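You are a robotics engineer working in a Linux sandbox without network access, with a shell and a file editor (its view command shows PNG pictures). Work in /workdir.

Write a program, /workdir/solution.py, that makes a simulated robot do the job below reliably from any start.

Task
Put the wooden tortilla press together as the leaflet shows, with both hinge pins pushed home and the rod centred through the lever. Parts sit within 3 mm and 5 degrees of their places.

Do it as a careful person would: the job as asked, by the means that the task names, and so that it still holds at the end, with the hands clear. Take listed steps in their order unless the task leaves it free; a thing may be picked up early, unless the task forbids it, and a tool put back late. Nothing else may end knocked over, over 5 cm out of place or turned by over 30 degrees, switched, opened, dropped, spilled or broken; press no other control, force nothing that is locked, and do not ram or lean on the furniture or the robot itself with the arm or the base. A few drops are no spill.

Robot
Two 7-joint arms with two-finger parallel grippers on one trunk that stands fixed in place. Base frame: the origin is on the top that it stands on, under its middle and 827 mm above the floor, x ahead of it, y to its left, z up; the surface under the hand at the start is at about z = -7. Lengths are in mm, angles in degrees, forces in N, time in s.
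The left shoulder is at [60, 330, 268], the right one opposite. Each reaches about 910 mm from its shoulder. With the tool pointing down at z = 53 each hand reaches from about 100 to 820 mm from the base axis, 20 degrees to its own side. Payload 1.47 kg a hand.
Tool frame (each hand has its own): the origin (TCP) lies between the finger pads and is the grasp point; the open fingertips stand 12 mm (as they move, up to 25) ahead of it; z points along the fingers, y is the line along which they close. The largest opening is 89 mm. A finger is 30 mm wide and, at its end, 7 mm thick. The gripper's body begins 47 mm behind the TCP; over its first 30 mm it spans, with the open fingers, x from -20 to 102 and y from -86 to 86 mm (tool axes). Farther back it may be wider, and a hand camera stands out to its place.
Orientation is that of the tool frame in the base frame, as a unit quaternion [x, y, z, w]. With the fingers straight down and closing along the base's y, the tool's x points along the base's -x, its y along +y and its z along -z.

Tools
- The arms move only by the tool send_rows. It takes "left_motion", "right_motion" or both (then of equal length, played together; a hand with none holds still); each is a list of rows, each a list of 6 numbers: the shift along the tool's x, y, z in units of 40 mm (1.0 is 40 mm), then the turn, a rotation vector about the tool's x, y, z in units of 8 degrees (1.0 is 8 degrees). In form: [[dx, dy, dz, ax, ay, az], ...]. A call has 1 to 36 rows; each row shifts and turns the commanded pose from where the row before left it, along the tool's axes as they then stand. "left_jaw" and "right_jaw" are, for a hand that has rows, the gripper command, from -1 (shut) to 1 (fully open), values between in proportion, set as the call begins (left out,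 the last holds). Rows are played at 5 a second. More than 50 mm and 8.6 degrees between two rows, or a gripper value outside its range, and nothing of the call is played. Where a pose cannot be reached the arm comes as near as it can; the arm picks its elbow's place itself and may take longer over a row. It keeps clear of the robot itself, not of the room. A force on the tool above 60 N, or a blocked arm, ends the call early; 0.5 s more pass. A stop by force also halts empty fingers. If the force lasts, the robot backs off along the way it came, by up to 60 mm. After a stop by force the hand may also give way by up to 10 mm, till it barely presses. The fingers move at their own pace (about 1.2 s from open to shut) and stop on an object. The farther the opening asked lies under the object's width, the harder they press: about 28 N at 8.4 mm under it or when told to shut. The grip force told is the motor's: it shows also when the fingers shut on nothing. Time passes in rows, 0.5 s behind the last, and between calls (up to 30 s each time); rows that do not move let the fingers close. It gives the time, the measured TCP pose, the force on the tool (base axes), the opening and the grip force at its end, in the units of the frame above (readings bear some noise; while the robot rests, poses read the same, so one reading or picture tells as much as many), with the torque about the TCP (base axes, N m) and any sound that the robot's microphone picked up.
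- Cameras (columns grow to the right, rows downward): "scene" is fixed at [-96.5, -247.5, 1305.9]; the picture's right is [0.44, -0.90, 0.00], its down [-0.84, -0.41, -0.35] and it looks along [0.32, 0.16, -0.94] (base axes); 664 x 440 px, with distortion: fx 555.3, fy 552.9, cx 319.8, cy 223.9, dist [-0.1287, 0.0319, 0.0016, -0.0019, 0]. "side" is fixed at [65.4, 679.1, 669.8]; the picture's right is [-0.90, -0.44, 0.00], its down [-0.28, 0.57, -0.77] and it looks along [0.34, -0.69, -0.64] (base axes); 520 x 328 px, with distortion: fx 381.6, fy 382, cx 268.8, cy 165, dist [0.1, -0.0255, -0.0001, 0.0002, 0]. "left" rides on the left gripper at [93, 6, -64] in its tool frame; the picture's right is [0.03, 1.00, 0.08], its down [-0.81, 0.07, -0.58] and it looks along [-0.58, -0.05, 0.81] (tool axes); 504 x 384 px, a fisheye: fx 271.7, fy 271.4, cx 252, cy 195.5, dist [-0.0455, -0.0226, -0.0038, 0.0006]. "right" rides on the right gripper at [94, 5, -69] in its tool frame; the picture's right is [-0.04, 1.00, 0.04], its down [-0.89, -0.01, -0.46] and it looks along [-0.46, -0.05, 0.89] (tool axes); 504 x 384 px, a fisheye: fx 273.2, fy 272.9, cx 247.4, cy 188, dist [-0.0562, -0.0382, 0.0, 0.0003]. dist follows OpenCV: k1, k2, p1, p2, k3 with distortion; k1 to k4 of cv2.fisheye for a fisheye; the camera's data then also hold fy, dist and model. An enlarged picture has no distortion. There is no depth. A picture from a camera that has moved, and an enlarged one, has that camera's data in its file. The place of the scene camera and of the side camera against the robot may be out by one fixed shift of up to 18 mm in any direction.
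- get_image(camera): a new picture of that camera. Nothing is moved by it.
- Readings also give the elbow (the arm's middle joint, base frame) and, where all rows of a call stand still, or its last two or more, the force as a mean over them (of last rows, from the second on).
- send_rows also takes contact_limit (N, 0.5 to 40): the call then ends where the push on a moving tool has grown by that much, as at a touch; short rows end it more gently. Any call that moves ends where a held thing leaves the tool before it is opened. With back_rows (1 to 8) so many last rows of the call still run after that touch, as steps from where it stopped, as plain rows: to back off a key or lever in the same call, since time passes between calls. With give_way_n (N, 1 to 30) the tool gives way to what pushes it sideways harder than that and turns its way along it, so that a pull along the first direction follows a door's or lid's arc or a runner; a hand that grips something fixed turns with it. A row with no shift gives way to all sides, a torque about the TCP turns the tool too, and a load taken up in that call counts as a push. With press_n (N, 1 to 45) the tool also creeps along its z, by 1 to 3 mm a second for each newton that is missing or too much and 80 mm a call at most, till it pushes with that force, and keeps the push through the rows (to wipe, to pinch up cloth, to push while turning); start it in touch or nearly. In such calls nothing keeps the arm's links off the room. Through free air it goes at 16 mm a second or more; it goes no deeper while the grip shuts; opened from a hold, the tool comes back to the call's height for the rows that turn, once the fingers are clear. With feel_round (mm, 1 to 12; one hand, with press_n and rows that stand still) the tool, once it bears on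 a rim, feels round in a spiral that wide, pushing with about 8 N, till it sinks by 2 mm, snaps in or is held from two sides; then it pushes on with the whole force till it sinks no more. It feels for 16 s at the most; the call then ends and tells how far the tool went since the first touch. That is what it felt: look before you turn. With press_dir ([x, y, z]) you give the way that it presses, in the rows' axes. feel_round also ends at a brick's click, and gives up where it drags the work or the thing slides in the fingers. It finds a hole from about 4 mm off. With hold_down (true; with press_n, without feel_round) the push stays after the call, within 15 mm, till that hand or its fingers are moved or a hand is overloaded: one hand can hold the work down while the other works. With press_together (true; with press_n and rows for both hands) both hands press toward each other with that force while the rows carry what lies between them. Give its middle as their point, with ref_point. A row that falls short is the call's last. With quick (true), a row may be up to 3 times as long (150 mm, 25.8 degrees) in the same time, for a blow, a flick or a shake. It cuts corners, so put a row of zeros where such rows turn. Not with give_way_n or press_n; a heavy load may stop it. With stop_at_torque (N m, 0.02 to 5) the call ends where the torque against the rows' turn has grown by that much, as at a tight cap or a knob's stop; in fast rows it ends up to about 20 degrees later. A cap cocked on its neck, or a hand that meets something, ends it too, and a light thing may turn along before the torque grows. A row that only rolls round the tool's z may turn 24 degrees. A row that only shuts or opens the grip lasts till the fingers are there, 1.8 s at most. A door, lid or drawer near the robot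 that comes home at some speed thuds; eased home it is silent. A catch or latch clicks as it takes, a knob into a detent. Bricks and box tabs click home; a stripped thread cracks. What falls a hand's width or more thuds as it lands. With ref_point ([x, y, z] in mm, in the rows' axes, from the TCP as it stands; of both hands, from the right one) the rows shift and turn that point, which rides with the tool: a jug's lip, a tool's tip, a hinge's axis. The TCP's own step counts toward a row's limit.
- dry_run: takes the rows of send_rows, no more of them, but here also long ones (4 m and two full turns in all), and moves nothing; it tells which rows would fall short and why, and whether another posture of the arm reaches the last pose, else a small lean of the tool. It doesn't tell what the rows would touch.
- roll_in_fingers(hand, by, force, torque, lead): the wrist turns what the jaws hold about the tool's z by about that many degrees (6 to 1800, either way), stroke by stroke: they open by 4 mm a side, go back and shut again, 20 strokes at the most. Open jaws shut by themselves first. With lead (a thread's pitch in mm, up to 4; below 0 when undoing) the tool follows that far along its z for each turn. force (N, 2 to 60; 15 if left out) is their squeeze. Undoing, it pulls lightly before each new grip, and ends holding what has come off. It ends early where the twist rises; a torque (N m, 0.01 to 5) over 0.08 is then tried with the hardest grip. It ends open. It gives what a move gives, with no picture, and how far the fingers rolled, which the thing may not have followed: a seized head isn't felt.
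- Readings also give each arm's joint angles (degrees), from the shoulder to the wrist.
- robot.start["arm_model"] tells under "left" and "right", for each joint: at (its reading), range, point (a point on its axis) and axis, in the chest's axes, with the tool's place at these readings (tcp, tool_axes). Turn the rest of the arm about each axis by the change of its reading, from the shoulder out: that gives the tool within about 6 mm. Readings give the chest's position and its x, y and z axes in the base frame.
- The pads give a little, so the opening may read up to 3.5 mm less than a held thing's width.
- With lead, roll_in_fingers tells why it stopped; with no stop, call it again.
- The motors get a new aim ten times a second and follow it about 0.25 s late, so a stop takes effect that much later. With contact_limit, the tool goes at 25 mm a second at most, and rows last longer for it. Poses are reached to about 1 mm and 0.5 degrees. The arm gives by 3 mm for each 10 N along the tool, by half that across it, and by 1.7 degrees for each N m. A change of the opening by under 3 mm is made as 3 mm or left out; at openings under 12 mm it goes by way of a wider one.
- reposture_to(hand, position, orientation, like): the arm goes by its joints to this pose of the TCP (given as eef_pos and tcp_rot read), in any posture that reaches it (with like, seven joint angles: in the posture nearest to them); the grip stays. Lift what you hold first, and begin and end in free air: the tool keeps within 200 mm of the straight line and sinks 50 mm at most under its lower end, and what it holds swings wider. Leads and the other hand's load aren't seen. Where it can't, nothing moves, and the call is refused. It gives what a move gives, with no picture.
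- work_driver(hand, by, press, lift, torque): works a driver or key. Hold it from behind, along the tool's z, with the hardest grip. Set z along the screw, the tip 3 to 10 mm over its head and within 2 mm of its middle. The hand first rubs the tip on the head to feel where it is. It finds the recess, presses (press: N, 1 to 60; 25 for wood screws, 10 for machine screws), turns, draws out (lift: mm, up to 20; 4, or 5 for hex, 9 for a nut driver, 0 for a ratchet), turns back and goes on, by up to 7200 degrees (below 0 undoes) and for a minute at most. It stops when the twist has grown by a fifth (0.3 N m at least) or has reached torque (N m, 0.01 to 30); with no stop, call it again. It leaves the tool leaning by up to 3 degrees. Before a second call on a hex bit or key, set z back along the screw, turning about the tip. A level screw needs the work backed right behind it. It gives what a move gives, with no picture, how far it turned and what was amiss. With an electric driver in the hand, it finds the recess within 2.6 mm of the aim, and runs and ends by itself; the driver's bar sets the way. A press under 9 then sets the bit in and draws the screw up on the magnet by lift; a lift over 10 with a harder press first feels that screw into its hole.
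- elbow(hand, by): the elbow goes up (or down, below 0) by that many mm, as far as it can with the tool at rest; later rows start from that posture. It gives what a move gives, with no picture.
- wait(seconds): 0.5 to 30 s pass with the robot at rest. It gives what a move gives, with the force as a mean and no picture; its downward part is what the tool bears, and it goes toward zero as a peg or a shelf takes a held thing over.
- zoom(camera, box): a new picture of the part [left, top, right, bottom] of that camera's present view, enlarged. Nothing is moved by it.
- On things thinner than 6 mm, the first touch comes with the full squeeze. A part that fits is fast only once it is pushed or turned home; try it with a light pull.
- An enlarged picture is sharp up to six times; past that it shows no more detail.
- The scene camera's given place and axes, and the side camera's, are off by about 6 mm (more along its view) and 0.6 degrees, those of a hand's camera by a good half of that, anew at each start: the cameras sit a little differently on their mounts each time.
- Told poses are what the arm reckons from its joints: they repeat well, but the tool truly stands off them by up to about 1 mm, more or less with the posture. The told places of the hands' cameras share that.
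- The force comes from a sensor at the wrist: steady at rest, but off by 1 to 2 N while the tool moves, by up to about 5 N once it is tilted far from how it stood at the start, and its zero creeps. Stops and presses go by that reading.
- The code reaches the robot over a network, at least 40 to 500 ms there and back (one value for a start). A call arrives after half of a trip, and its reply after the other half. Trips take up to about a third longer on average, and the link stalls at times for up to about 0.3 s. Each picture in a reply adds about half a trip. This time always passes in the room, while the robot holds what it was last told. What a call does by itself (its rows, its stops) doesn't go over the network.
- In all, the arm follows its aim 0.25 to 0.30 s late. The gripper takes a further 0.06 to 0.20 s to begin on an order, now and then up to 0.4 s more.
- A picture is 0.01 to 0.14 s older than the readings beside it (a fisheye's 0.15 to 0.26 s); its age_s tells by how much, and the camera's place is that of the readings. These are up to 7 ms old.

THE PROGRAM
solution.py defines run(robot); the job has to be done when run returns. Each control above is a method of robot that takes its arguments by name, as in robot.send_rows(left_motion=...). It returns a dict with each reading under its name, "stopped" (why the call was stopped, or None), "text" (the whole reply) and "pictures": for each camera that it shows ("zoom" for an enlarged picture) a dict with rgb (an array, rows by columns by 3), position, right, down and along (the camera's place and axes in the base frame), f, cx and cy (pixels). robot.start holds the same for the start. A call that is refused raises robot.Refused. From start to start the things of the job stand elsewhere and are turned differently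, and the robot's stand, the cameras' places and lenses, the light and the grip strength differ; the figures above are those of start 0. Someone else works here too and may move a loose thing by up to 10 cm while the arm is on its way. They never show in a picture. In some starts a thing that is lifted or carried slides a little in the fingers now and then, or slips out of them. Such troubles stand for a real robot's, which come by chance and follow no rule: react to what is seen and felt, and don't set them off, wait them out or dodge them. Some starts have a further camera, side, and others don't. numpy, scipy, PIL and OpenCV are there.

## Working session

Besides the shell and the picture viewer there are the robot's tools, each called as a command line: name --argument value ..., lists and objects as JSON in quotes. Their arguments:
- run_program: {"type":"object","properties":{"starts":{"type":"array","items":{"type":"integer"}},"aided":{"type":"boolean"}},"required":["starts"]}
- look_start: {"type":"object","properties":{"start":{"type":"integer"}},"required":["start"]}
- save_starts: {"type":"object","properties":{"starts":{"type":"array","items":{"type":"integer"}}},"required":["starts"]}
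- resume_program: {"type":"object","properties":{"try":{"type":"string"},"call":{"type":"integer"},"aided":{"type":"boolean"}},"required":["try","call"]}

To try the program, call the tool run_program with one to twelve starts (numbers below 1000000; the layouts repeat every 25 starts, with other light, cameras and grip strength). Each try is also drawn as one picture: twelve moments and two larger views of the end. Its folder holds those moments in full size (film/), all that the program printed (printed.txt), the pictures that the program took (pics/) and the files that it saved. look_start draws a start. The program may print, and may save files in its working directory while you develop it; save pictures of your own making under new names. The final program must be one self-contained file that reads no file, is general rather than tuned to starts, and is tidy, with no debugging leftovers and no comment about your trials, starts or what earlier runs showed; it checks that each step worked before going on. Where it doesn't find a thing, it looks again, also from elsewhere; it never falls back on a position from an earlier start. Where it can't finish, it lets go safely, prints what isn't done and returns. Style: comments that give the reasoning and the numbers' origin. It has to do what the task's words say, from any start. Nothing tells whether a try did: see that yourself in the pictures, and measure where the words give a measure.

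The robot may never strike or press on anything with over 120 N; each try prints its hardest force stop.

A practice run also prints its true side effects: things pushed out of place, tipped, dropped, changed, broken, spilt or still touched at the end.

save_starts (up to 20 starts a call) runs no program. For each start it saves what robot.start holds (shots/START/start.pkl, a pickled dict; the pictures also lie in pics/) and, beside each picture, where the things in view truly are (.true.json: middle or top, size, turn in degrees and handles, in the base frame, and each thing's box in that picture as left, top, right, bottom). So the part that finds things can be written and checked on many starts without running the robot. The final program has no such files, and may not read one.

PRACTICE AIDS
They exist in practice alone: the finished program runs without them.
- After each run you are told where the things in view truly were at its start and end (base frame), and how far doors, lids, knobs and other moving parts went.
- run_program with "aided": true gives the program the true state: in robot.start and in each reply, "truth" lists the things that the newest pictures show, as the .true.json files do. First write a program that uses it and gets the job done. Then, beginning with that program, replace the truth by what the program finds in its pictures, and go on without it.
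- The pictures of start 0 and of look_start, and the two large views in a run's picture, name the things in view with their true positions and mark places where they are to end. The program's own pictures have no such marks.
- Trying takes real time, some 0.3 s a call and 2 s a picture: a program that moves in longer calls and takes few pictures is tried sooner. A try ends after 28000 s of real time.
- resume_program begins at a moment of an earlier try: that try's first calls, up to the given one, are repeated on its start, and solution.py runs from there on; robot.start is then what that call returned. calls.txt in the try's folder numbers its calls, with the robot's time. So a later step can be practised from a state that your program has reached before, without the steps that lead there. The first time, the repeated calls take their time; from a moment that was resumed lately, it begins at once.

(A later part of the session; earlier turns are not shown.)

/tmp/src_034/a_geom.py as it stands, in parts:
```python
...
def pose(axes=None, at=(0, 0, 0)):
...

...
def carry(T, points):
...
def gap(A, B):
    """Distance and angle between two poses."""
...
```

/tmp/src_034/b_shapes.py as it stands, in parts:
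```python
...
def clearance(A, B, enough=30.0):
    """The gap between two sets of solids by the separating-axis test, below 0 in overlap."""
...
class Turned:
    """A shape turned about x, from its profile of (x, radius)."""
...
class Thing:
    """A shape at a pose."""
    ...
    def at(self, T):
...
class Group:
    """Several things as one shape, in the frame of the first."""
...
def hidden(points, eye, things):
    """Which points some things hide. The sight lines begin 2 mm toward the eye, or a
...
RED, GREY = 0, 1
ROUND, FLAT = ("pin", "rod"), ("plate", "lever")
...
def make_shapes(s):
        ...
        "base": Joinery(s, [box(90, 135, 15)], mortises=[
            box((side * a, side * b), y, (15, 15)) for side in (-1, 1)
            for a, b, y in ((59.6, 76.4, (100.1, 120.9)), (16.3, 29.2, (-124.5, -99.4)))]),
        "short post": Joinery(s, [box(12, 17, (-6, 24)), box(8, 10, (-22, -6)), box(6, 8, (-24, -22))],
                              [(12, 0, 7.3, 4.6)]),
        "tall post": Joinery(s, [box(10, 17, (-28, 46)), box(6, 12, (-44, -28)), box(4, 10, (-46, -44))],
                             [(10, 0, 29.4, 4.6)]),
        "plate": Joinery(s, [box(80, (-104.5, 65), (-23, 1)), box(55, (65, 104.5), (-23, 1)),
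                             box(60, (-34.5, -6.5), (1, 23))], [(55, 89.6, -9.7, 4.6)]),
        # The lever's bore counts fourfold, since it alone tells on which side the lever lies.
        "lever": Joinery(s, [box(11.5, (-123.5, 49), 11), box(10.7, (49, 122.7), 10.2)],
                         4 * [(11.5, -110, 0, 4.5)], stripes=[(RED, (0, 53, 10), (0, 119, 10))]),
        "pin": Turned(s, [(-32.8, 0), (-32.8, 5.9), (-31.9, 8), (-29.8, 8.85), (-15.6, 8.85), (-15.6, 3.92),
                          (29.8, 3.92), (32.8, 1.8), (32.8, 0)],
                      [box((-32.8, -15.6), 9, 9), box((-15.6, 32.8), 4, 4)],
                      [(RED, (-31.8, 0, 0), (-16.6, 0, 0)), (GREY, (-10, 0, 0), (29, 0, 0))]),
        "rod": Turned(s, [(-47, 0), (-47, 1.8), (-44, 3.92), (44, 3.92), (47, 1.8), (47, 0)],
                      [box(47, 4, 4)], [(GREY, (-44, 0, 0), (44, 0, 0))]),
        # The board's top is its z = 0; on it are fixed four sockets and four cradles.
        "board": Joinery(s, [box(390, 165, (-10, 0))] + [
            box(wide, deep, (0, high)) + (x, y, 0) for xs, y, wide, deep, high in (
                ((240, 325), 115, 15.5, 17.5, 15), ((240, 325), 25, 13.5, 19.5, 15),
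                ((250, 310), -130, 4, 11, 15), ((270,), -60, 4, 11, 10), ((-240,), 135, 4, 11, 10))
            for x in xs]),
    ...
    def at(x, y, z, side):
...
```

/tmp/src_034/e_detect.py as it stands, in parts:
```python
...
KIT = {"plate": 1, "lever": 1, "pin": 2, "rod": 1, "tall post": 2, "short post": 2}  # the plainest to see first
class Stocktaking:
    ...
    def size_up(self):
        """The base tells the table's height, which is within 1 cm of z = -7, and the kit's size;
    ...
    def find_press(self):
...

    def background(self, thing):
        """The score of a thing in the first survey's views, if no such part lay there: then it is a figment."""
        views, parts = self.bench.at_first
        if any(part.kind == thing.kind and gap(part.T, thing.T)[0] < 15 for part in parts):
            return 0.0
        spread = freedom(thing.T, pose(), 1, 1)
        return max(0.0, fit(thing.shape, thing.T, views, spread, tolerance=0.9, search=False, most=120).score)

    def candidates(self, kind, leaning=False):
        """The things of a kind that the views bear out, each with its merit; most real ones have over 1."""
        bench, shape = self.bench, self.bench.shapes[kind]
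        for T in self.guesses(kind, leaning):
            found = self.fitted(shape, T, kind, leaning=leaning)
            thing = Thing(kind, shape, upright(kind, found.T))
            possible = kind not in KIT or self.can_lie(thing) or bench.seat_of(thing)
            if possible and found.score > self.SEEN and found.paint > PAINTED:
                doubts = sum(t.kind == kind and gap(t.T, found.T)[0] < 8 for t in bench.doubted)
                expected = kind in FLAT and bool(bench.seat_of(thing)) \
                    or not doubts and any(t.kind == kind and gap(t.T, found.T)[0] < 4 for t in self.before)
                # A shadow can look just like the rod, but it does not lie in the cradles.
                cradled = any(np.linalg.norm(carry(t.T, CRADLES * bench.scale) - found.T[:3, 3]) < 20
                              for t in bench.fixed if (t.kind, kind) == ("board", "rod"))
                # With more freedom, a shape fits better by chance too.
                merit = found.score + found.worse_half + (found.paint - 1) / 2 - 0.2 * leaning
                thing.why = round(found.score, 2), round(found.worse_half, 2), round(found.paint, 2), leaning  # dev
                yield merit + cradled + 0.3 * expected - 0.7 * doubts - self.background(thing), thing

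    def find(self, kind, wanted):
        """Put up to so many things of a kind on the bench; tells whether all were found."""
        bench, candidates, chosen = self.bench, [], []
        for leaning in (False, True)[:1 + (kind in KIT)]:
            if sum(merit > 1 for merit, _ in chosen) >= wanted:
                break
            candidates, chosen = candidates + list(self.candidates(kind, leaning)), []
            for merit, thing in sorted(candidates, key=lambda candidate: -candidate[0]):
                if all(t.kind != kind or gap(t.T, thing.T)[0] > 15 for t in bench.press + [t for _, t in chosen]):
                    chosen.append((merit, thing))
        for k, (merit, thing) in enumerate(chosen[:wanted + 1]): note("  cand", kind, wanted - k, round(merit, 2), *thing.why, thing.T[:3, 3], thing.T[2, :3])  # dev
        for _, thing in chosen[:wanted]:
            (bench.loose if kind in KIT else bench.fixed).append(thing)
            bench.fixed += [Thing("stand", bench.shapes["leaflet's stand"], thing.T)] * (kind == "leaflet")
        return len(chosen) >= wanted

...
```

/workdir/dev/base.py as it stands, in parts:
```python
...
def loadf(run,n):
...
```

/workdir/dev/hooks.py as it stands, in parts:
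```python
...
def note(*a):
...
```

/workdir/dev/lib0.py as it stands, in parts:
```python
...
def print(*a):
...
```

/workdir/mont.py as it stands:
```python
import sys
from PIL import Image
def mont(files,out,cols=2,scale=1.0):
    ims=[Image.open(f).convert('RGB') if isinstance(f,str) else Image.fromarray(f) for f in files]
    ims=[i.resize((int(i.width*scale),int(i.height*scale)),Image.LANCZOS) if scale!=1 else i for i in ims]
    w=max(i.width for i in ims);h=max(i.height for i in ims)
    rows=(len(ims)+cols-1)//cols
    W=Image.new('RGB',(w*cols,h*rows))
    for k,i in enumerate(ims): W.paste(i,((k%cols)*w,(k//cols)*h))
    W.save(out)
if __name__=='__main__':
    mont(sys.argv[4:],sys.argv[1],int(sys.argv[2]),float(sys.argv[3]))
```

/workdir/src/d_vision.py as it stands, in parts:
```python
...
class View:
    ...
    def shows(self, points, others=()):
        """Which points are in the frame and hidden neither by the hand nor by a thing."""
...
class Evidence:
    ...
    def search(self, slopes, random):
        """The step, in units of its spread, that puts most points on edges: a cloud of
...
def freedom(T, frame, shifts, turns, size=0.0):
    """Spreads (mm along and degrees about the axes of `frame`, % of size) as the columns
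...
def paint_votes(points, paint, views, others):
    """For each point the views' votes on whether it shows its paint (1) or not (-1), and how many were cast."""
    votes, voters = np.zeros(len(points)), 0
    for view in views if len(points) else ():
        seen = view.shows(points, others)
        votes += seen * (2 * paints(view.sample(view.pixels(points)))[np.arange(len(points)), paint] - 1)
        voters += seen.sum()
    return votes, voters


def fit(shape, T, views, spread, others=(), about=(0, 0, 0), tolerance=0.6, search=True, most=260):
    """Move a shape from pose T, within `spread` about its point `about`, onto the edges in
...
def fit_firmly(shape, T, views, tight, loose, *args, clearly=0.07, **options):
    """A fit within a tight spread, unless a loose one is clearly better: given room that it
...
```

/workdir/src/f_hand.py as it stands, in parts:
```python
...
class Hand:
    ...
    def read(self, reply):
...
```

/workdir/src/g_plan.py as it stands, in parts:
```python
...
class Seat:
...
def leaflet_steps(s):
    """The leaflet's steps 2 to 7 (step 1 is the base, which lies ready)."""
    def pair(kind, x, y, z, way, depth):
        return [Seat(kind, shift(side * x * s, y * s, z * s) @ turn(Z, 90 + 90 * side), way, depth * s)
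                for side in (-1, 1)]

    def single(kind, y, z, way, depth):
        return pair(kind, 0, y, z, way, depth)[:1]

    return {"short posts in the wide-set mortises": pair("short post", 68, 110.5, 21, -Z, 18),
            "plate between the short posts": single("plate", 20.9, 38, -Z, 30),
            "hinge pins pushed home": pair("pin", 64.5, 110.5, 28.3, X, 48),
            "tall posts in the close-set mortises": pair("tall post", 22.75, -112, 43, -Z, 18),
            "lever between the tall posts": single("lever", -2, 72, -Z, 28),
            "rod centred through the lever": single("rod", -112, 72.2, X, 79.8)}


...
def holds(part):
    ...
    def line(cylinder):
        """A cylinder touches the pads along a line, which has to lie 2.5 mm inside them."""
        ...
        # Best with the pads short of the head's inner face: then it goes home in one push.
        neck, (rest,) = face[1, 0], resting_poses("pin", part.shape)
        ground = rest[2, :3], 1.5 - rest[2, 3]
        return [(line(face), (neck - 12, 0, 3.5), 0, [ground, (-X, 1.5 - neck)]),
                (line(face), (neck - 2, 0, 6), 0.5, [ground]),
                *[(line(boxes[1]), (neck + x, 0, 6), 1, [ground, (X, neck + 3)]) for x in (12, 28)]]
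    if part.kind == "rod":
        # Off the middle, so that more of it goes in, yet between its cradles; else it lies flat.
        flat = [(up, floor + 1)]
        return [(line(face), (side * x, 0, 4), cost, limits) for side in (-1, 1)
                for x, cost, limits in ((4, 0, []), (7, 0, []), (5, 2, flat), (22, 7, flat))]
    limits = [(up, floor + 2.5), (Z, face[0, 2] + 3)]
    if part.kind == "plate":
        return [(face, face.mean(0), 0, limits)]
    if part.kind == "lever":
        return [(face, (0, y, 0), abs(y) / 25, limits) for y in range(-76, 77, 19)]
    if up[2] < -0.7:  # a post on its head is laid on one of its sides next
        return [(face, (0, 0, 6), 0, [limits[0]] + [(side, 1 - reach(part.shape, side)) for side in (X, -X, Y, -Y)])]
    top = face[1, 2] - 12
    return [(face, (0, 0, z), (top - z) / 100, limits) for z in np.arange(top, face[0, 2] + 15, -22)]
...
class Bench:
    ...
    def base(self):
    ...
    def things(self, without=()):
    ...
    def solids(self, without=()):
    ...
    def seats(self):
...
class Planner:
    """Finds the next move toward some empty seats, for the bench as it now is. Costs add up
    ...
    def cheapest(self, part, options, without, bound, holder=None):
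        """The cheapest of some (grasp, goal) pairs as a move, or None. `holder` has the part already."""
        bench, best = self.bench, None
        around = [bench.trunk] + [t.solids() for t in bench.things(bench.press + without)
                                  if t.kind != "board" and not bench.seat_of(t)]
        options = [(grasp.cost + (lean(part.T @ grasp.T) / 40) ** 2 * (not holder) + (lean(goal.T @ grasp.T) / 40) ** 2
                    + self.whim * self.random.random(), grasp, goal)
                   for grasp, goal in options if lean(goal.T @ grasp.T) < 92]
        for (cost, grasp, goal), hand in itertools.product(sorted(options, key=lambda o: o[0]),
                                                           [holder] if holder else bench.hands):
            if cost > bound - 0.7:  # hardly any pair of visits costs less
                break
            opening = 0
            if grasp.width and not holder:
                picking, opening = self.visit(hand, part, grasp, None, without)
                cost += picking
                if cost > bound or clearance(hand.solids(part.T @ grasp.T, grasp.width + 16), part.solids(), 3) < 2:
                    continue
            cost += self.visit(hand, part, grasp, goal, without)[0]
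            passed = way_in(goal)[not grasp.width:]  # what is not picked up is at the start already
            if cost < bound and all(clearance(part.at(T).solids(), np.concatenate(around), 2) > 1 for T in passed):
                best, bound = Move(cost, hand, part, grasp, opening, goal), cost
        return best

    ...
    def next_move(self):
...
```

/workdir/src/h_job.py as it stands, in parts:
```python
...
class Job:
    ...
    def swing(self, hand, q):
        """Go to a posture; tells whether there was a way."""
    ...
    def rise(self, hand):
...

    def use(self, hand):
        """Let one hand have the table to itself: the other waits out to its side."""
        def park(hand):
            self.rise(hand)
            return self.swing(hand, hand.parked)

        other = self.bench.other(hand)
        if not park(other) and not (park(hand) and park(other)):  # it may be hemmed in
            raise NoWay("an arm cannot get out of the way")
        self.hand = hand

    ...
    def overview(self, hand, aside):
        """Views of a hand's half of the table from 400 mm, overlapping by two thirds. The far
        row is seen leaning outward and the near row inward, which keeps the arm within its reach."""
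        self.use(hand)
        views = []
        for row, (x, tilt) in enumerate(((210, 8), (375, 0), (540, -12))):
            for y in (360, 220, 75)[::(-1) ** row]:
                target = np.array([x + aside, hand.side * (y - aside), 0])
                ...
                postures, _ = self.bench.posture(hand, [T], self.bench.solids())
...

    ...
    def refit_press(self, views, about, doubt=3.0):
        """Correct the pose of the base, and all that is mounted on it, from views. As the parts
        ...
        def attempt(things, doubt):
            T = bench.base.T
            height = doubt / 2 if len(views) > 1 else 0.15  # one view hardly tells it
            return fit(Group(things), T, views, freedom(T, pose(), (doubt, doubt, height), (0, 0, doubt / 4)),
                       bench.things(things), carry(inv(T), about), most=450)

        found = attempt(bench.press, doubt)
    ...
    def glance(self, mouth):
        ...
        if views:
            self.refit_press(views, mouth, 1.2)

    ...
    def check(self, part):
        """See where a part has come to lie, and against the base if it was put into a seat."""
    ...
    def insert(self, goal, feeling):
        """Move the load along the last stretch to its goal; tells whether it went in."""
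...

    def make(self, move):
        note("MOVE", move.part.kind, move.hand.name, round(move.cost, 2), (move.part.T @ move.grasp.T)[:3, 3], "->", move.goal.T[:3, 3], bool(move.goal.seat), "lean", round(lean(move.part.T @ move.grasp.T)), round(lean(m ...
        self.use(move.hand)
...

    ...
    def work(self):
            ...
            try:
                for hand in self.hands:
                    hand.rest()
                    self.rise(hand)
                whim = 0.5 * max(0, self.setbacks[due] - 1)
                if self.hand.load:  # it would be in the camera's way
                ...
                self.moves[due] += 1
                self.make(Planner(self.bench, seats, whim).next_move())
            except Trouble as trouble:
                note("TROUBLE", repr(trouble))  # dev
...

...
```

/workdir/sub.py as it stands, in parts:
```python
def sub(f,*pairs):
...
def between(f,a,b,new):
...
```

View /workdir/v/a.jpg

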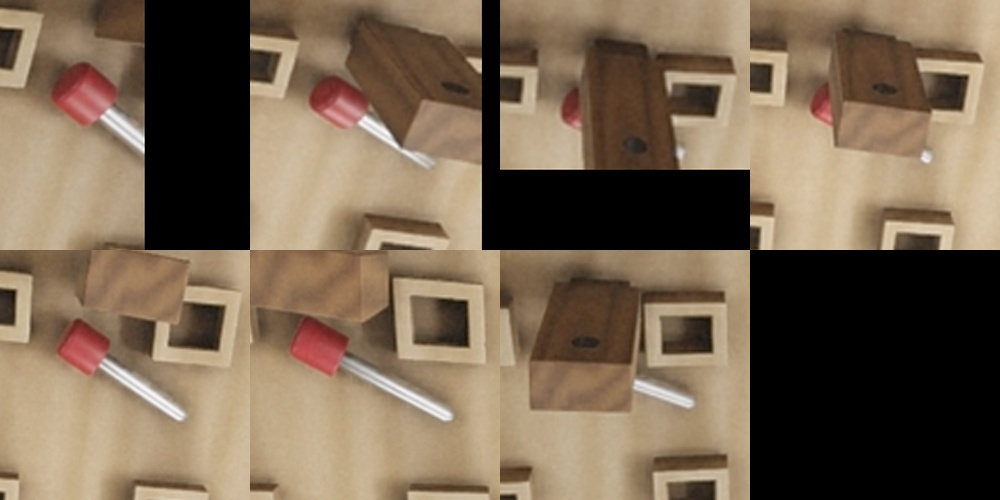

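```bash
cd /workdir; for a in "100 base is not" "106 base is not" "103 hand met" "111 fingers missed"; do set -- $a; st=$1; shift; echo "== $st"; grep -B14 "$*" runs/036_start$st/log.txt | grep -v swing | sed 's/  */ /g' | cut -c1-170; done
```

```text
== 100
 698 BRACE right [448.47 -69.24 86.04] 0
 702 glide r [-0. -0. 59.5 -0. -0. 0. ] err [ 0.46 0.53 -0.36 0.11 -0.12 0.09] F [ 0.9 -0.2 -0.1] w 0.0 None 429.8
 710 press r 38 {'give_way_n': 2, 'hold_down': True} [ 0.8 0.4 7.3 -0. -0.1 0.1] F [-1.6 -1.1 39.7] None 433.9
 714 in hand pin 0.72 1.004 [ 0.03 -0.04 -0.07 0. -0.06 -0.01]
 714 pic 33
 714 glance 15
 716 refit press 1 0.22 [0.9 0.03 0.02 0. 0. 0.02]
 716 pic 34
 722 press r 1 {'give_way_n': 2} [-6.9 4.7 -0.6 -0.8 -1.1 0. ] F [ 0.7 -0.4 1. ] None 438.9
 723 glide r [ -1.4 1. -66.9 -0. 0. 0. ] err [-0.9 0.05 -0.09 0. 0.11 0. ] F [ 0.5 -0.2 0.2] w 0.0 None 440.3
 732 TROUBLE Lost('the base is not where it was')
== 106
 764 BRACE right [ 439.11 -142.11 80.38] 0
 769 glide r [ 0. -0. 62.1 -0. -0. 0. ] err [ 0.26 -0.25 -0.12 0. 0. 0.08] F [-0.2 0.4 0.1] w 0.0 None 506.2
 777 press r 38 {'give_way_n': 2, 'hold_down': True} [ 0.3 -0.2 9.1 0.1 -0. -0. ] F [ 1.9 0.6 35.7] None 510.2
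 779 in hand pin 0.86 1.004 [ 0.08 0.15 -0.07 -0. -0.06 -0.06]
 779 pic 37
 780 glance 11
 781 refit press 1 0.27 [-0.45 0.44 -0.03 0. 0. 0.06]
 781 pic 38
 786 press r 1 {'give_way_n': 2} [-7.7 4.1 -0.7 -0.5 -1.2 0. ] F [-0.3 0.4 0.6] None 514.6
 788 glide r [ -1.5 0.5 -70.9 0. -0. 0. ] err [-0.47 0.17 0.37 0.01 0.11 0. ] F [ 0. 0.5 -0.1] w 0.0 None 515.8
 795 TROUBLE Lost('the base is not where it was')
== 103
1809 base alone 0.86 [-0.1 -0.05 0.04 0. 0. -0.03]
1813 jaws 89.0 88.9 0.0 [ 0.4 0. -0.1] 1105.5
1818 jaws 89.0 88.9 0.1 [ 0.8 -0.8 0. ] 1109.7
1820 refit rod 2 0.8 1.0 [-2.24 1.81 -1.16 0. -0.06 0.7 ]
1820 pic 82
1822 jaws 23.8 23.9 0.0 [ 0.8 -0.7 0. ] 1113.7
1828 glide r [ 0.1 65. 80.2 0. -0. 0. ] err [-0.35 0.03 -0.24 0.13 -0.12 -0.06] F [ 0.3 -0.1 -0.1] w 23.9 None 1121.1
1831 refit rod 3 0.86 1.0 [ 0.09 0.04 -0.16 0. -0.15 0.01]
1831 pic 83
1833 glide r [-0. 0.1 7.1 -0. -0.1 0.1] err [ 0.17 -0.23 -0.48 0.13 0.02 -0.13] F [ 0.3 -0.3 -0.3] w 23.9 None 1124.5
1834 glide r [ 0.1 0. 25.5 0. -0. 0. ] err [ 0.24 1.21 -2.77 -0.22 0.18 -0.08] F [ 2.7 -1.1 4.8] w 23.9 None 1126.6
1834 TROUBLE Lost('the hand met something')
== 111
1435 jaws 89.0 88.9 0.1 [0.2 0.3 0.6] 663.8
1437 refit pin 2 0.98 0.97 [ 0.12 2.12 -1.7 -0.06 -0.07 0.49]
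1437 pic 43
1439 jaws 23.4 22.7 0.0 [0.3 0.4 0.6] 667.5
1447 glide l [-84.7 0. 64.1 0. -0. -0. ] err [-0.14 0.02 -0.06 0.08 -0.05 0.17] F [-0.5 0.7 -0.3] w 22.7 None 676.6
1450 refit pin 3 0.95 0.99 [ 0.13 -0.08 -0.17 -0.01 0.05 0.1 ]
1450 pic 44
1452 glide l [-5.6 0.1 4.4 0.1 -0. -0.1] err [ 0.5 -0.62 -0.5 -0.16 -0.08 0.33] F [-0.3 0.8 -0.4] w 22.7 None 679.3
1453 glide l [-17.8 0. 13.5 -0. -0. 0. ] err [-0.24 -0.18 0.36 0.14 0.03 -0.05] F [-0.5 0.7 -0.3] w 22.7 None 681.0
1454 jaws 0 15.1 27.9 [-0.2 0.6 -0.3] 682.4
1456 jaws 23.4 23.8 0.1 [-0.3 0.9 -0.4] 683.4
1456 TROUBLE Lost('the fingers missed the pin')
```

```bash
cd /workdir; python mont.py v/a.jpg 3 1 runs/036_start100/f034_*.jpg runs/036_start106/f038_*.jpg; python mont.py v/b.jpg 1 1 v/a.jpg runs/036_start103/f083_*.jpg runs/036_start111/f044_*.jpg; grep -E "MOVE (rod|pin)" runs/036_start1{03,11}/log.txt | sed 's/  */ /g'
```

```text
runs/036_start103/log.txt: 777 MOVE pin left 3.16 [432.95 320.77 33.33] -> [466.56 141.8 47.27] True lean 6 0 [-32.03 0. 18.54] [-1. 0. -0.] 33.577
runs/036_start103/log.txt: 972 MOVE pin right 6.13 [ 450.1 -223.79 37.79] -> [485.33 1.17 47.53] True lean 16 30 [-17.78 -6.45 24.09] [ 1. -0. -0.] 33.577
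runs/036_start103/log.txt:1160 MOVE pin left 8.93 [ 467.43 -225.61 33.69] -> [420. 40. 64.74] False lean 9 9 [-3.91 0. 21.28] [ 0.97 -0. 0.26] 15.812000000000001
runs/036_start103/log.txt:1255 MOVE pin right 3.82 [445.83 64.89 87.16] -> [483.23 16.24 47.38] True lean 9 21 [-38.06 0. 18.67] [-0.97 0. -0.26] 33.577
runs/036_start103/log.txt:1794 MOVE rod right 5.33 [ 250.06 -244.76 34.45] -> [253.35 92.54 90.16] True lean 30 0 [-7. 8.7 15.07] [-1. -0. -0.] 23.812
runs/036_start103/log.txt:1981 MOVE rod left 4.4 [ 242.94 -253.9 36.9 ] -> [265.65 5.42 89.81] True lean 0 15 [-4. 0. 17.94] [-1. 0. -0.] 23.812
runs/036_start103/log.txt:2088 MOVE rod left 0.17 [271.88 -59.97 101.82] -> [260.13 50.62 89.33] True lean 4 0 [-60.7 -0. 17.33] [-1. 0. -0.] 0
runs/036_start111/log.txt: 845 MOVE pin right 3.18 [445.92 153.38 31.28] -> [435.01 -28.77 39.22] True lean 1 15 [-37.28 0. 19.09] [ 0.97 -0. 0.26] 32.684200000000004
runs/036_start111/log.txt:1048 MOVE pin left 4.25 [502.97 197.85 19.15] -> [430.55 110.38 39.73] True lean 9 21 [-20.2 0. 20.19] [-0.97 0. -0.26] 32.684200000000004
runs/036_start111/log.txt:1216 MOVE pin left 0.72 [429.08 153.35 57.48] -> [432.27 92.24 40.15] True lean 0 0 [-45.2 -0. 17.33] [-1. 0. -0.] 0
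runs/036_start111/log.txt:1398 MOVE pin left 13.35 [ 182.84 -317.86 21.1 ] -> [400. 0. 56.16] False lean 53 54 [-15.33 0. 20.46] [ 0.5 -0. 0.87] 23.4152
runs/036_start111/log.txt:1901 MOVE pin left 9.91 [ 184.88 -309.19 25.43] -> [400. 0. 56.24] False lean 25 25 [-24.26 -3.18 24.15] [-0.87 0.07 -0.5 ] 32.684200000000004
runs/036_start111/log.txt:2000 MOVE pin right 4.09 [367. 3.53 78.94] -> [436.01 -30.12 39.76] True lean 9 15 [-37.28 0. 19.09] [-0.97 0. -0.26] 32.684200000000004
runs/036_start111/log.txt:2423 MOVE rod left 6.15 [ 228.68 -243.79 30.7 ] -> [230.43 -21.21 79.72] True lean 0 15 [-4. 0. 17.92] [ 1. -0. -0.] 23.4152
runs/036_start111/log.txt:2525 MOVE rod left 0.89 [233.95 -81.4 92.58] -> [229.2 23.94 80.6 ] True lean 4 0 [-58.36 -0. 17.33] [-1. 0. -0.] 0
```

View /workdir/v/b.jpg

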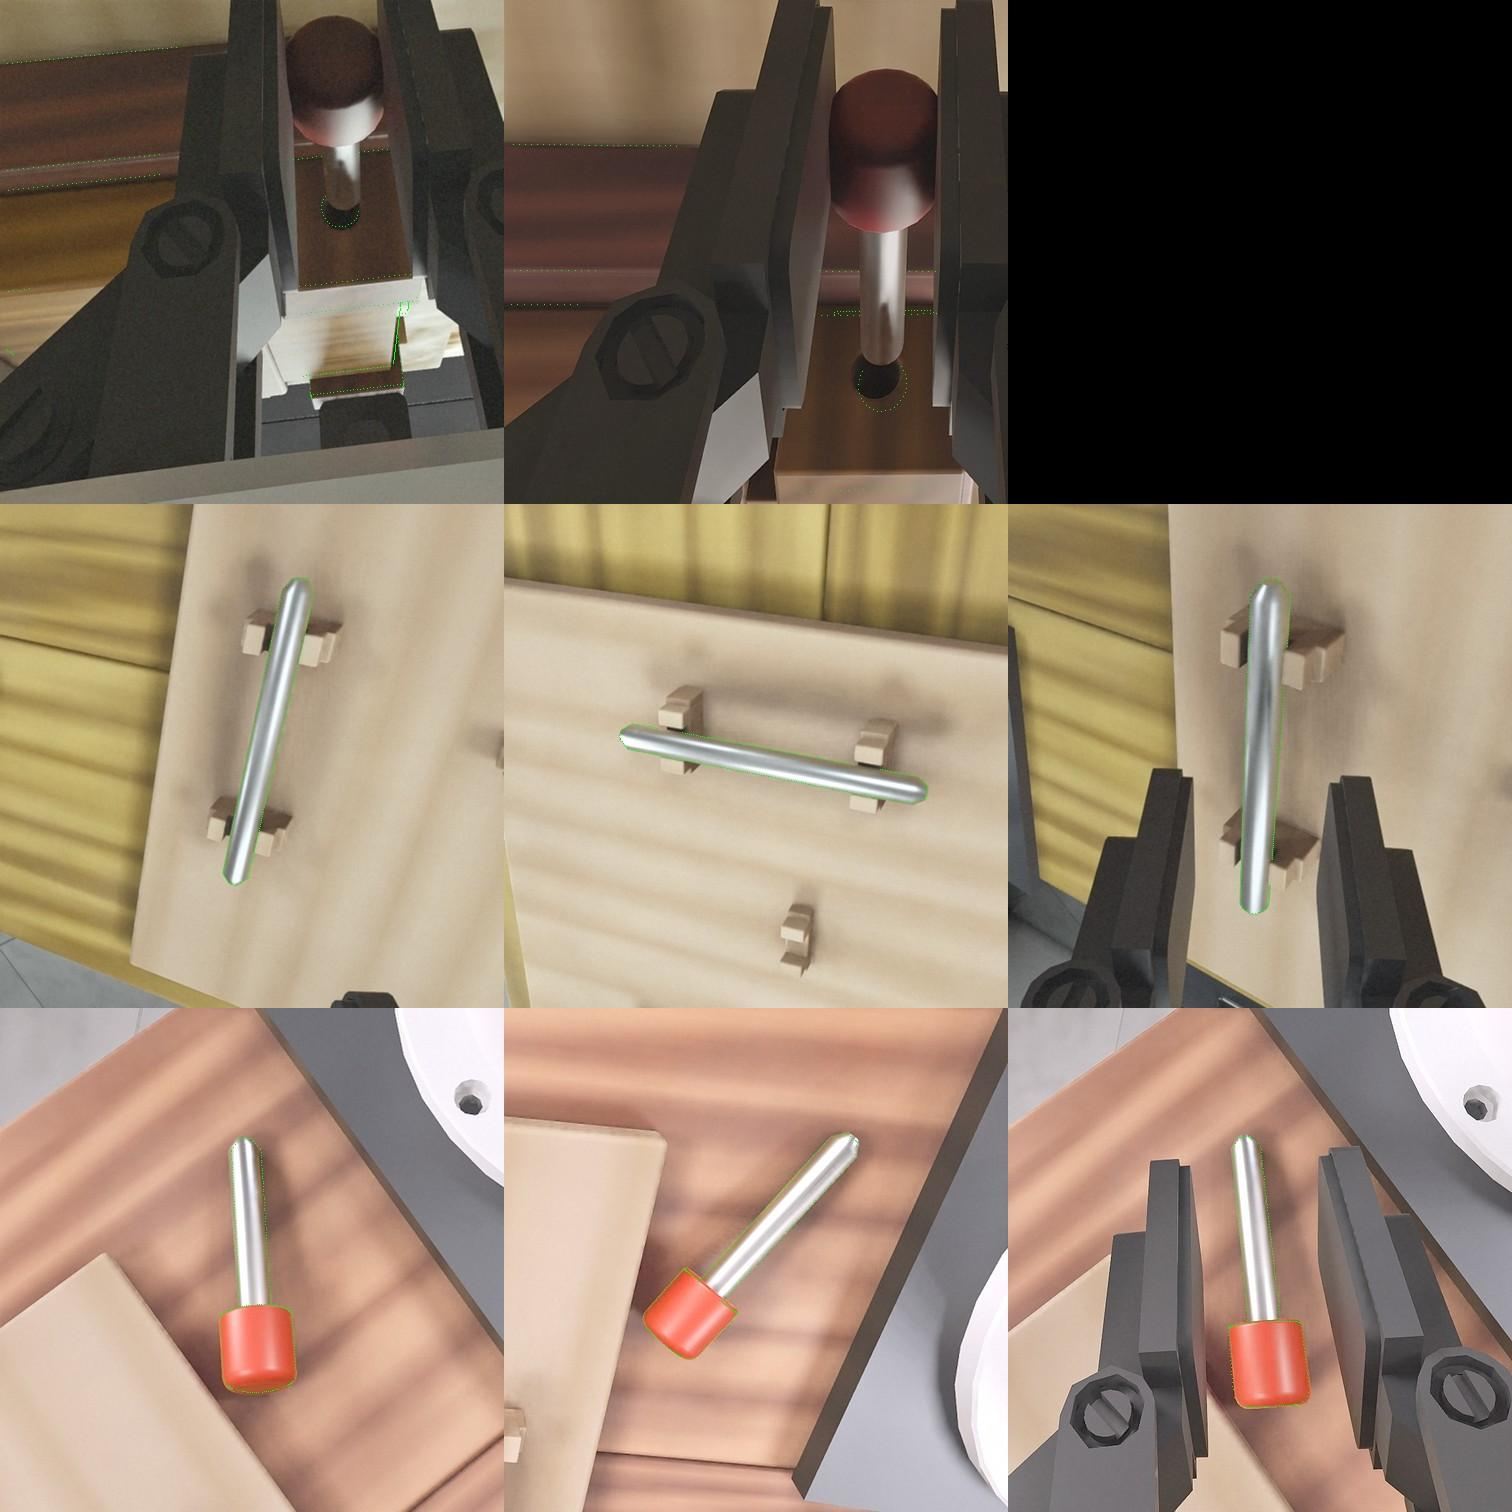

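```bash
cd /workdir; cat > dev/t_glance.py <<'E'
exec(open('/workdir/dev/base.py').read())
import re
for d in sorted(glob.glob(f'/workdir/runs/{sys.argv[1]}_start*')):
    L=open(d+'/log.txt').read().splitlines();out=[]
    for i,l in enumerate(L):
        if 'MOVE' in l: kind=l.split()[2];goal=np.array(re.search(r'-> \[(.*?)\]',l)[1].split(),float)
        m=re.match(r'\s*\d+ refit press 1 ([\d.\-]+)',l)
        if not m or float(m[1])>.6: continue
        n=int(L[i+1].split()[-1]);V,Th,O,s=loadf(d.split('/')[-1],n);T=Th[0].T
        f=fit(Group(Th),T,V,freedom(T,pose(),(1.2,1.2,1.2),(0,0,.3)),O,carry(inv(T),goal),most=450)
        print(d[-8:],n,kind,m[1],round(f.score,2),(f.T-T)[:3,3].round(1),'eye',(V[0].T[:3,3]-goal).round())
E
python dev/t_glance.py 036;  grep -B32 "base is not" runs/036_start10{0,6}/log.txt | grep -E "refit press|base alone|glance" | sed 's/  */ /g'
```

```text
start100 32 pin 0.59 0.67 [-0.2  0.6  0.5] eye [  8. 202. 157.]
start100 34 pin 0.22 0.71 [0.1 1.7 1.3] eye [ 10. 201.  65.]
start100 41 pin 0.58 0.66 [-0.2  0.6  0.5] eye [  9. 202. 157.]
start100 43 pin 0.59 0.6 [-0.  -0.2  0.1] eye [  9. 201.  65.]
start100 67 tall 0.54 0.69 [-0.1  1.1 -1.9] eye [ -3. -92. 212.]
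start100 69 tall 0.56 0.7 [-0.3  0.1 -1.3] eye [ -3. -92. 124.]
start100 87 rod 0.54 0.56 [-0.1  0.5 -0.3] eye [ 25.  41. 139.]
start100 89 rod 0.6 0.64 [-0.2  0.1 -0.2] eye [24. 41. 86.]
start102 24 plate 0.52 0.52 [-0.1  0.  -0.1] eye [ 41. -96. 164.]
start102 78 lever 0.4 0.43 [ 0.1  0.4 -0.7] eye [ 83.  20. 130.]
start102 80 lever 0.34 0.37 [-0.1  0.4 -0.9] eye [ 84.  18. 112.]
start102 87 rod 0.53 0.55 [-0.1  0.  -0.1] eye [-12.  41. 127.]
start103 76 lever 0.59 0.61 [ 0.   0.2 -0.3] eye [-89. -14. 140.]
start103 78 lever 0.58 0.58 [ 0.   0.1 -0.1] eye [-90. -15. 124.]
start104 78 lever 0.56 0.57 [ 0.   0.  -0.2] eye [-78.  12. 124.]
start105 63 tall 0.59 0.58 [ 0.  -0.  -0.3] eye [   9. -112.  178.]
start105 80 rod 0.52 0.6 [-0.2  1.1 -0.6] eye [   9. -139.  133.]
start105 82 rod 0.55 0.51 [-0.6 -0.2  0.2] eye [   9. -140.   84.]
start106 38 pin 0.27 0.4 [-0.2 -0.3 -0.5] eye [ 29. 174.  84.]
start106 116 rod 0.55 0.68 [ 0.   0.7 -1. ] eye [ 10. -53. 138.]
start107 98 rod 0.6 0.65 [ 0.1  0.3 -0.7] eye [ -17. -137.  135.]
start108 68 tall 0.59 0.6 [ 0.1  0.1 -0.5] eye [ -6.  -9. 174.]
start109 85 tall 0.6 0.71 [ 0.1  0.2 -0.7] eye [-125.  -16.  170.]
start110 42 pin 0.56 0.83 [-0.1 -0.9  0.3] eye [ -12. -164.   15.]
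start110 75 lever 0.4 0.4 [ 0. -0. -0.] eye [-83.   5. 112.]
start111 38 pin 0.49 0.73 [1.2 2.5 0.6] eye [  4. 168.  62.]
runs/036_start100/log.txt- 679 glance 62
runs/036_start100/log.txt- 680 refit press 1 0.59 [ 0.31 -0.14 0.01 0. 0. -0.01]
runs/036_start100/log.txt- 714 glance 15
runs/036_start100/log.txt- 716 refit press 1 0.22 [0.9 0.03 0.02 0. 0. 0.02]
runs/036_start106/log.txt- 747 glance 37
runs/036_start106/log.txt- 748 refit press 1 0.68 [-0.57 -0.06 -0.02 0. 0. -0.02]
runs/036_start106/log.txt- 780 glance 11
runs/036_start106/log.txt- 781 refit press 1 0.27 [-0.45 0.44 -0.03 0. 0. 0.06]
```

```bash
cd /workdir; python - <<'E'
import sys; sys.path.insert(0,'/workdir')
from sub import *
sub('src/h_job.py',
('''            height = doubt / 2 if len(views) > 1 else 0.15  # one view hardly tells it
            return fit(Group(things), T, views, freedom(T, pose(), (doubt, doubt, height), (0, 0, doubt / 4)),
                       bench.things(things), carry(inv(T), about), most=450)
''','''            spread = freedom(T, pose(), (doubt, doubt, doubt / 2), (0, 0, doubt / 4))
            options = dict(others=bench.things(things), about=carry(inv(T), about), most=450)
            if len(views) > 1:
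                return fit(Group(things), T, views, spread, **options)
            level = freedom(T, pose(), (1.2, 1.2, 0.15), (0, 0, 0.3))  # one view hardly tells the height
            return fit_firmly(Group(things), T, views, level, spread, clearly=0.1, **options)
'''),
('self.refit_press(views, mouth, 1.2)','self.refit_press(views, mouth, 2.0)'),
('for y in (360, 220, 75)[::(-1) ** row]:','for y in (365, 255, 145, 45)[::(-1) ** row]:'),
('''                self.make(Planner(self.bench, seats, whim).next_move())
''','''                self.make(self.plan(seats, whim))
'''),
('''    def make(self, move):
''','''    def plan(self, seats, whim):
        """The next move. Nothing is put aside for a part that has not been seen from near by."""
        move = Planner(self.bench, seats, whim).next_move()
        if move.part.kind == seats[0].kind:
            return move
        for part in self.bench.loose:
            if part.kind == seats[0].kind:
                self.hand = self.hands[int(part.T[1, 3] < 0)]
                self.check(part)
        return Planner(self.bench, seats, whim).next_move()

    def make(self, move):
'''),
('''        for hand in self.hands:
            with contextlib.suppress(Trouble):
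                self.rise(hand)
''','''        for hand in (self.hand, self.bench.other(self.hand)):
            with contextlib.suppress(Trouble):
                self.park(hand)
'''),
('''    def use(self, hand):
        """Let one hand have the table to itself: the other waits out to its side."""
        def park(hand):
            self.rise(hand)
            return self.swing(hand, hand.parked)

        other = self.bench.other(hand)
        if not park(other) and not (park(hand) and park(other)):  # it may be hemmed in
''','''    def park(self, hand):
        self.rise(hand)
        return self.swing(hand, hand.parked)

    def use(self, hand):
        """Let one hand have the table to itself: the other waits out to its side."""
        other = self.bench.other(hand)
        if not self.park(other) and not (self.park(hand) and self.park(other)):  # it may be hemmed in
'''),
)
sub('src/g_plan.py',
('single("plate", 20.9,','single("plate", 20.1,'),('single("lever", -2,','single("lever", -1.8,'),
('''        flat = [(up, floor + 1)]
        return [(line(face), (side * x, 0, 4), cost, limits) for side in (-1, 1)
                for x, cost, limits in ((4, 0, []), (7, 0, []), (5, 2, flat), (22, 7, flat))]
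''','''        return [(line(face), (side * x, 0, 4), cost, [(up, floor + lowest)]) for side in (-1, 1)
                for x, cost, lowest in ((4, 0, -6), (7, 0, -6), (5, 2, 1), (22, 7, 1))]
'''),
('''grasp.width + 16), part.solids(), 3) < 2:''','''grasp.width + 8), part.solids(), 1) < 0.3:'''))
sub('src/b_shapes.py',('[(55, 89.6, -9.7, 4.6)]','[(55, 90.2, -9.7, 4.6)]'),
('''[(RED, (-31.8, 0, 0), (-16.6, 0, 0)), (GREY, (-10, 0, 0), (29, 0, 0))]''','''2 * [(RED, (-31.8, 0, 0), (-16.6, 0, 0))] + [(GREY, (-10, 0, 0), (29, 0, 0))]'''),
('''        "pin": Turned(s,''','''        # A pin's red counts double, since its steel may mirror the wood.
        "pin": Turned(s,'''))
sub('src/d_vision.py',
('''    """For each point the views' votes on whether it shows its paint (1) or not (-1), and how many were cast."""
    votes, voters = np.zeros(len(points)), 0
    for view in views if len(points) else ():
        seen = view.shows(points, others)
''','''    """For each point the views' votes on whether it shows its paint (1) or not (-1), and how many
    were cast. Red that is seen against another red thing proves nothing."""
    votes, voters, reds = np.zeros(len(points)), 0, [t for t in others if t.kind in ("pin", "lever")]
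    for view in views if len(points) else ():
        eye = view.T[:3, 3]
        seen = view.shows(points, others) & ~((paint == RED) & hidden(2 * points - eye, eye, reds))
'''))
between('src/e_detect.py','    def background(self','    def candidates(','''    def background(self, thing):
        """The score of a thing in the first survey's views, if no such part lay there: then it is a
        figment. That holds only as long as what the first survey found is not in doubt."""
        views, parts = self.bench.at_first
        if any(part.kind == t.kind == thing.kind and gap(part.T, t.T)[0] < 15
               for part in parts for t in [thing, *self.bench.doubted]):
            return 0.0
        spread = freedom(thing.T, pose(), 1, 1)
        return max(0.0, fit(thing.shape, thing.T, views, spread, tolerance=0.9, search=False, most=120).score)

''')
between('src/e_detect.py','    def find(self, kind, wanted)',None,'''    def lacking(self, kind):
        return KIT.get(kind, 1) - sum(t.kind == kind for t in self.bench.things())

    def accept(self, candidates, least=-np.inf):
        """Put the best of some candidates on the bench, as far as they are lacking and have a `least` merit."""
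        bench = self.bench
        for merit, thing in sorted(candidates, key=lambda candidate: -candidate[0]):
            alike = [t for t in bench.things() if t.kind == thing.kind]
            if all(gap(t.T, thing.T)[0] > 15 and clearance(t.solids(), thing.solids()) > -8 for t in alike):
                note("  cand", thing.kind, self.lacking(thing.kind) * (merit > least), round(merit, 2), *thing.why, thing.T[:3, 3], thing.T[2, :3])  # dev
                if merit < least or not self.lacking(thing.kind):
                    return
                (bench.loose if thing.kind in KIT else bench.fixed).append(thing)
                if thing.kind == "leaflet":
                    bench.fixed.append(Thing("stand", bench.shapes["leaflet's stand"], thing.T))

    def find(self, kind, thoroughly):
        """Put the things of a kind that are plain to see on the bench; `thoroughly`, the likeliest for the rest too."""
        lying = list(self.candidates(kind)) if self.lacking(kind) else []
        self.accept(lying, 1)
        if thoroughly and self.lacking(kind):
            self.accept(lying + list(self.candidates(kind, leaning=True) if kind in KIT else []))

    def run(self):
        """Gives the kinds of things that were not found. Small parts hide one another, so the
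        faint ones are left till the plain ones are known."""
        bench = self.bench
        bench.fixed, bench.loose = [], []
        if not (self.find_press() if bench.press else self.size_up()):
            return ["base"]
        large, small = ["board", "leaflet", *FLAT], [kind for kind in KIT if kind not in FLAT]
        for kinds, thoroughly in ((large, True), (small, False), (small, True)):
            for kind in kinds:
                self.find(kind, thoroughly)
        missing = list(filter(self.lacking, large + small))
        if not missing and not bench.at_first[0]:
            bench.at_first = self.views, [thing.at(thing.T) for thing in bench.things()]
        return missing
''')
E
cat det.sh; (ALL=1 python dev/t_re.py 036_start107:1 036_start107:44 > /tmp/a.txt 2>&1 & FIRST=1 ALL=1 python dev/t_re.py 036_start106:59 > /tmp/b.txt 2>&1; wait); cat /tmp/a.txt /tmp/b.txt
```

```text
(python dev/t_det.py 025_start0 1 2 025_start3 025_start4 5 > /tmp/a.txt 2>&1 & python dev/t_det.py 6 7 8 9 025_start10 11 > /tmp/b.txt 2>&1; wait); cat /tmp/a.txt /tmp/b.txt | sed 's/\b0\././g'
036_start107:1 missing [] 82 s
plate 1 1.21 0.64 0.57 1.0 False [289.71 157.4   26.32] [0. 0. 1.] err 1.0
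lever 1 1.45 0.85 0.59 1.0 False [ 342.29 -182.52   14.3 ] [0. 0. 1.] err 0.9
pin 2 1.62 0.94 0.7 0.97 False [440.83  94.61  10.98] [-0.11  0.    0.99] err 0.4
pin 0 0.83 0.69 0.32 0.64 False [ 248.68 -250.33   10.79] [-0.11  0.    0.99] err 1.4
rod 1 1.82 0.6 0.22 1.0 False [ 192.98 -298.26   17.25] [0. 0. 1.] err 2.2
rod 0 0.61 0.57 0.04 1.0 False [136.49 308.5   -3.23] [0. 0. 1.] err 609.7
tall post 2 1.74 0.89 0.84 1.0 False [ 389.96 -359.48   49.57] [0. 0. 1.] err 1.3
tall post 1 1.5 0.78 0.71 1.0 False [495.41 -45.47  48.95] [0. 0. 1.] err 0.6
tall post 0 0.65 0.4 0.25 1.0 False [221.66  -2.78  60.92] [0. 0. 1.] err 276.8
short post 2 1.45 0.79 0.66 1.0 False [ 491.59 -119.29   27.21] [0. 0. 1.] err 0.9
short post 1 1.38 0.75 0.63 1.0 False [ 492.82 -197.12   27.29] [0. 0. 1.] err 0.7
short post 0 0.59 0.42 0.17 1.0 False [167.74 -43.79  17.31] [0. 0. 1.] err 333.0
pin 0 0.83 0.69 0.32 0.64 False [ 248.68 -250.33   10.79] [-0.11  0.    0.99] err 1.4
pin 1 0.83 0.69 0.32 0.64 False [ 248.68 -250.33   10.79] [-0.11  0.    0.99] err 1.4
036_start107:44 missing [] 61 s
lever 1 1.39 0.82 0.57 1.0 False [ 342.3  -182.27   14.32] [0. 0. 1.] err 1.0
pin 0 0.81 0.69 0.34 0.55 False [ 248.38 -250.34   10.64] [-0.11  0.    0.99] err 2.1
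rod 1 2.21 0.73 0.48 1.0 False [ 192.9  -300.79   17.26] [0. 0. 1.] err 3.6
rod 0 0.49 0.56 -0.07 1.0 False [  93.76 -268.11   -3.02] [0. 0. 1.] err 107.6
tall post 2 1.66 0.86 0.8 1.0 False [ 390.04 -359.32   49.26] [0. 0. 1.] err 1.0
tall post 1 1.65 0.84 0.81 1.0 False [495.21 -45.16  49.02] [0. 0. 1.] err 0.3
tall post 0 0.45 0.4 0.05 1.0 False [408.52 -10.82 102.86] [0. 0. 1.] err 107.5
pin 0 0.81 0.69 0.34 0.55 False [ 248.38 -250.34   10.64] [-0.11  0.    0.99] err 2.1
pin 1 0.81 0.69 0.34 0.55 False [ 248.38 -250.34   10.64] [-0.11  0.    0.99] err 2.1
036_start106:59 missing [] 109 s
lever 1 1.31 0.77 0.54 1.0 False [ 379.31 -205.27    9.92] [0. 0. 1.] err 0.4
pin 0 0.35 0.51 0.25 0.18 False [ 444.43 -304.45    6.65] [-0.11  0.    0.99] err 1.6
rod 1 2.67 0.96 0.71 1.0 False [ 241.02 -301.47   13.04] [0. 0. 1.] err 2.7
tall post 2 1.58 0.82 0.76 1.0 False [ 193.27 -264.72   32.91] [0. 0. 1.] err 0.8
tall post 1 1.48 0.78 0.7 1.0 False [ 439.45 -266.91   42.77] [0. 0. 1.] err 0.9
pin 1 1.11 0.8 0.45 0.7 False [ 444.41 -304.48    6.71] [-0.11  0.    0.99] err 1.6
```

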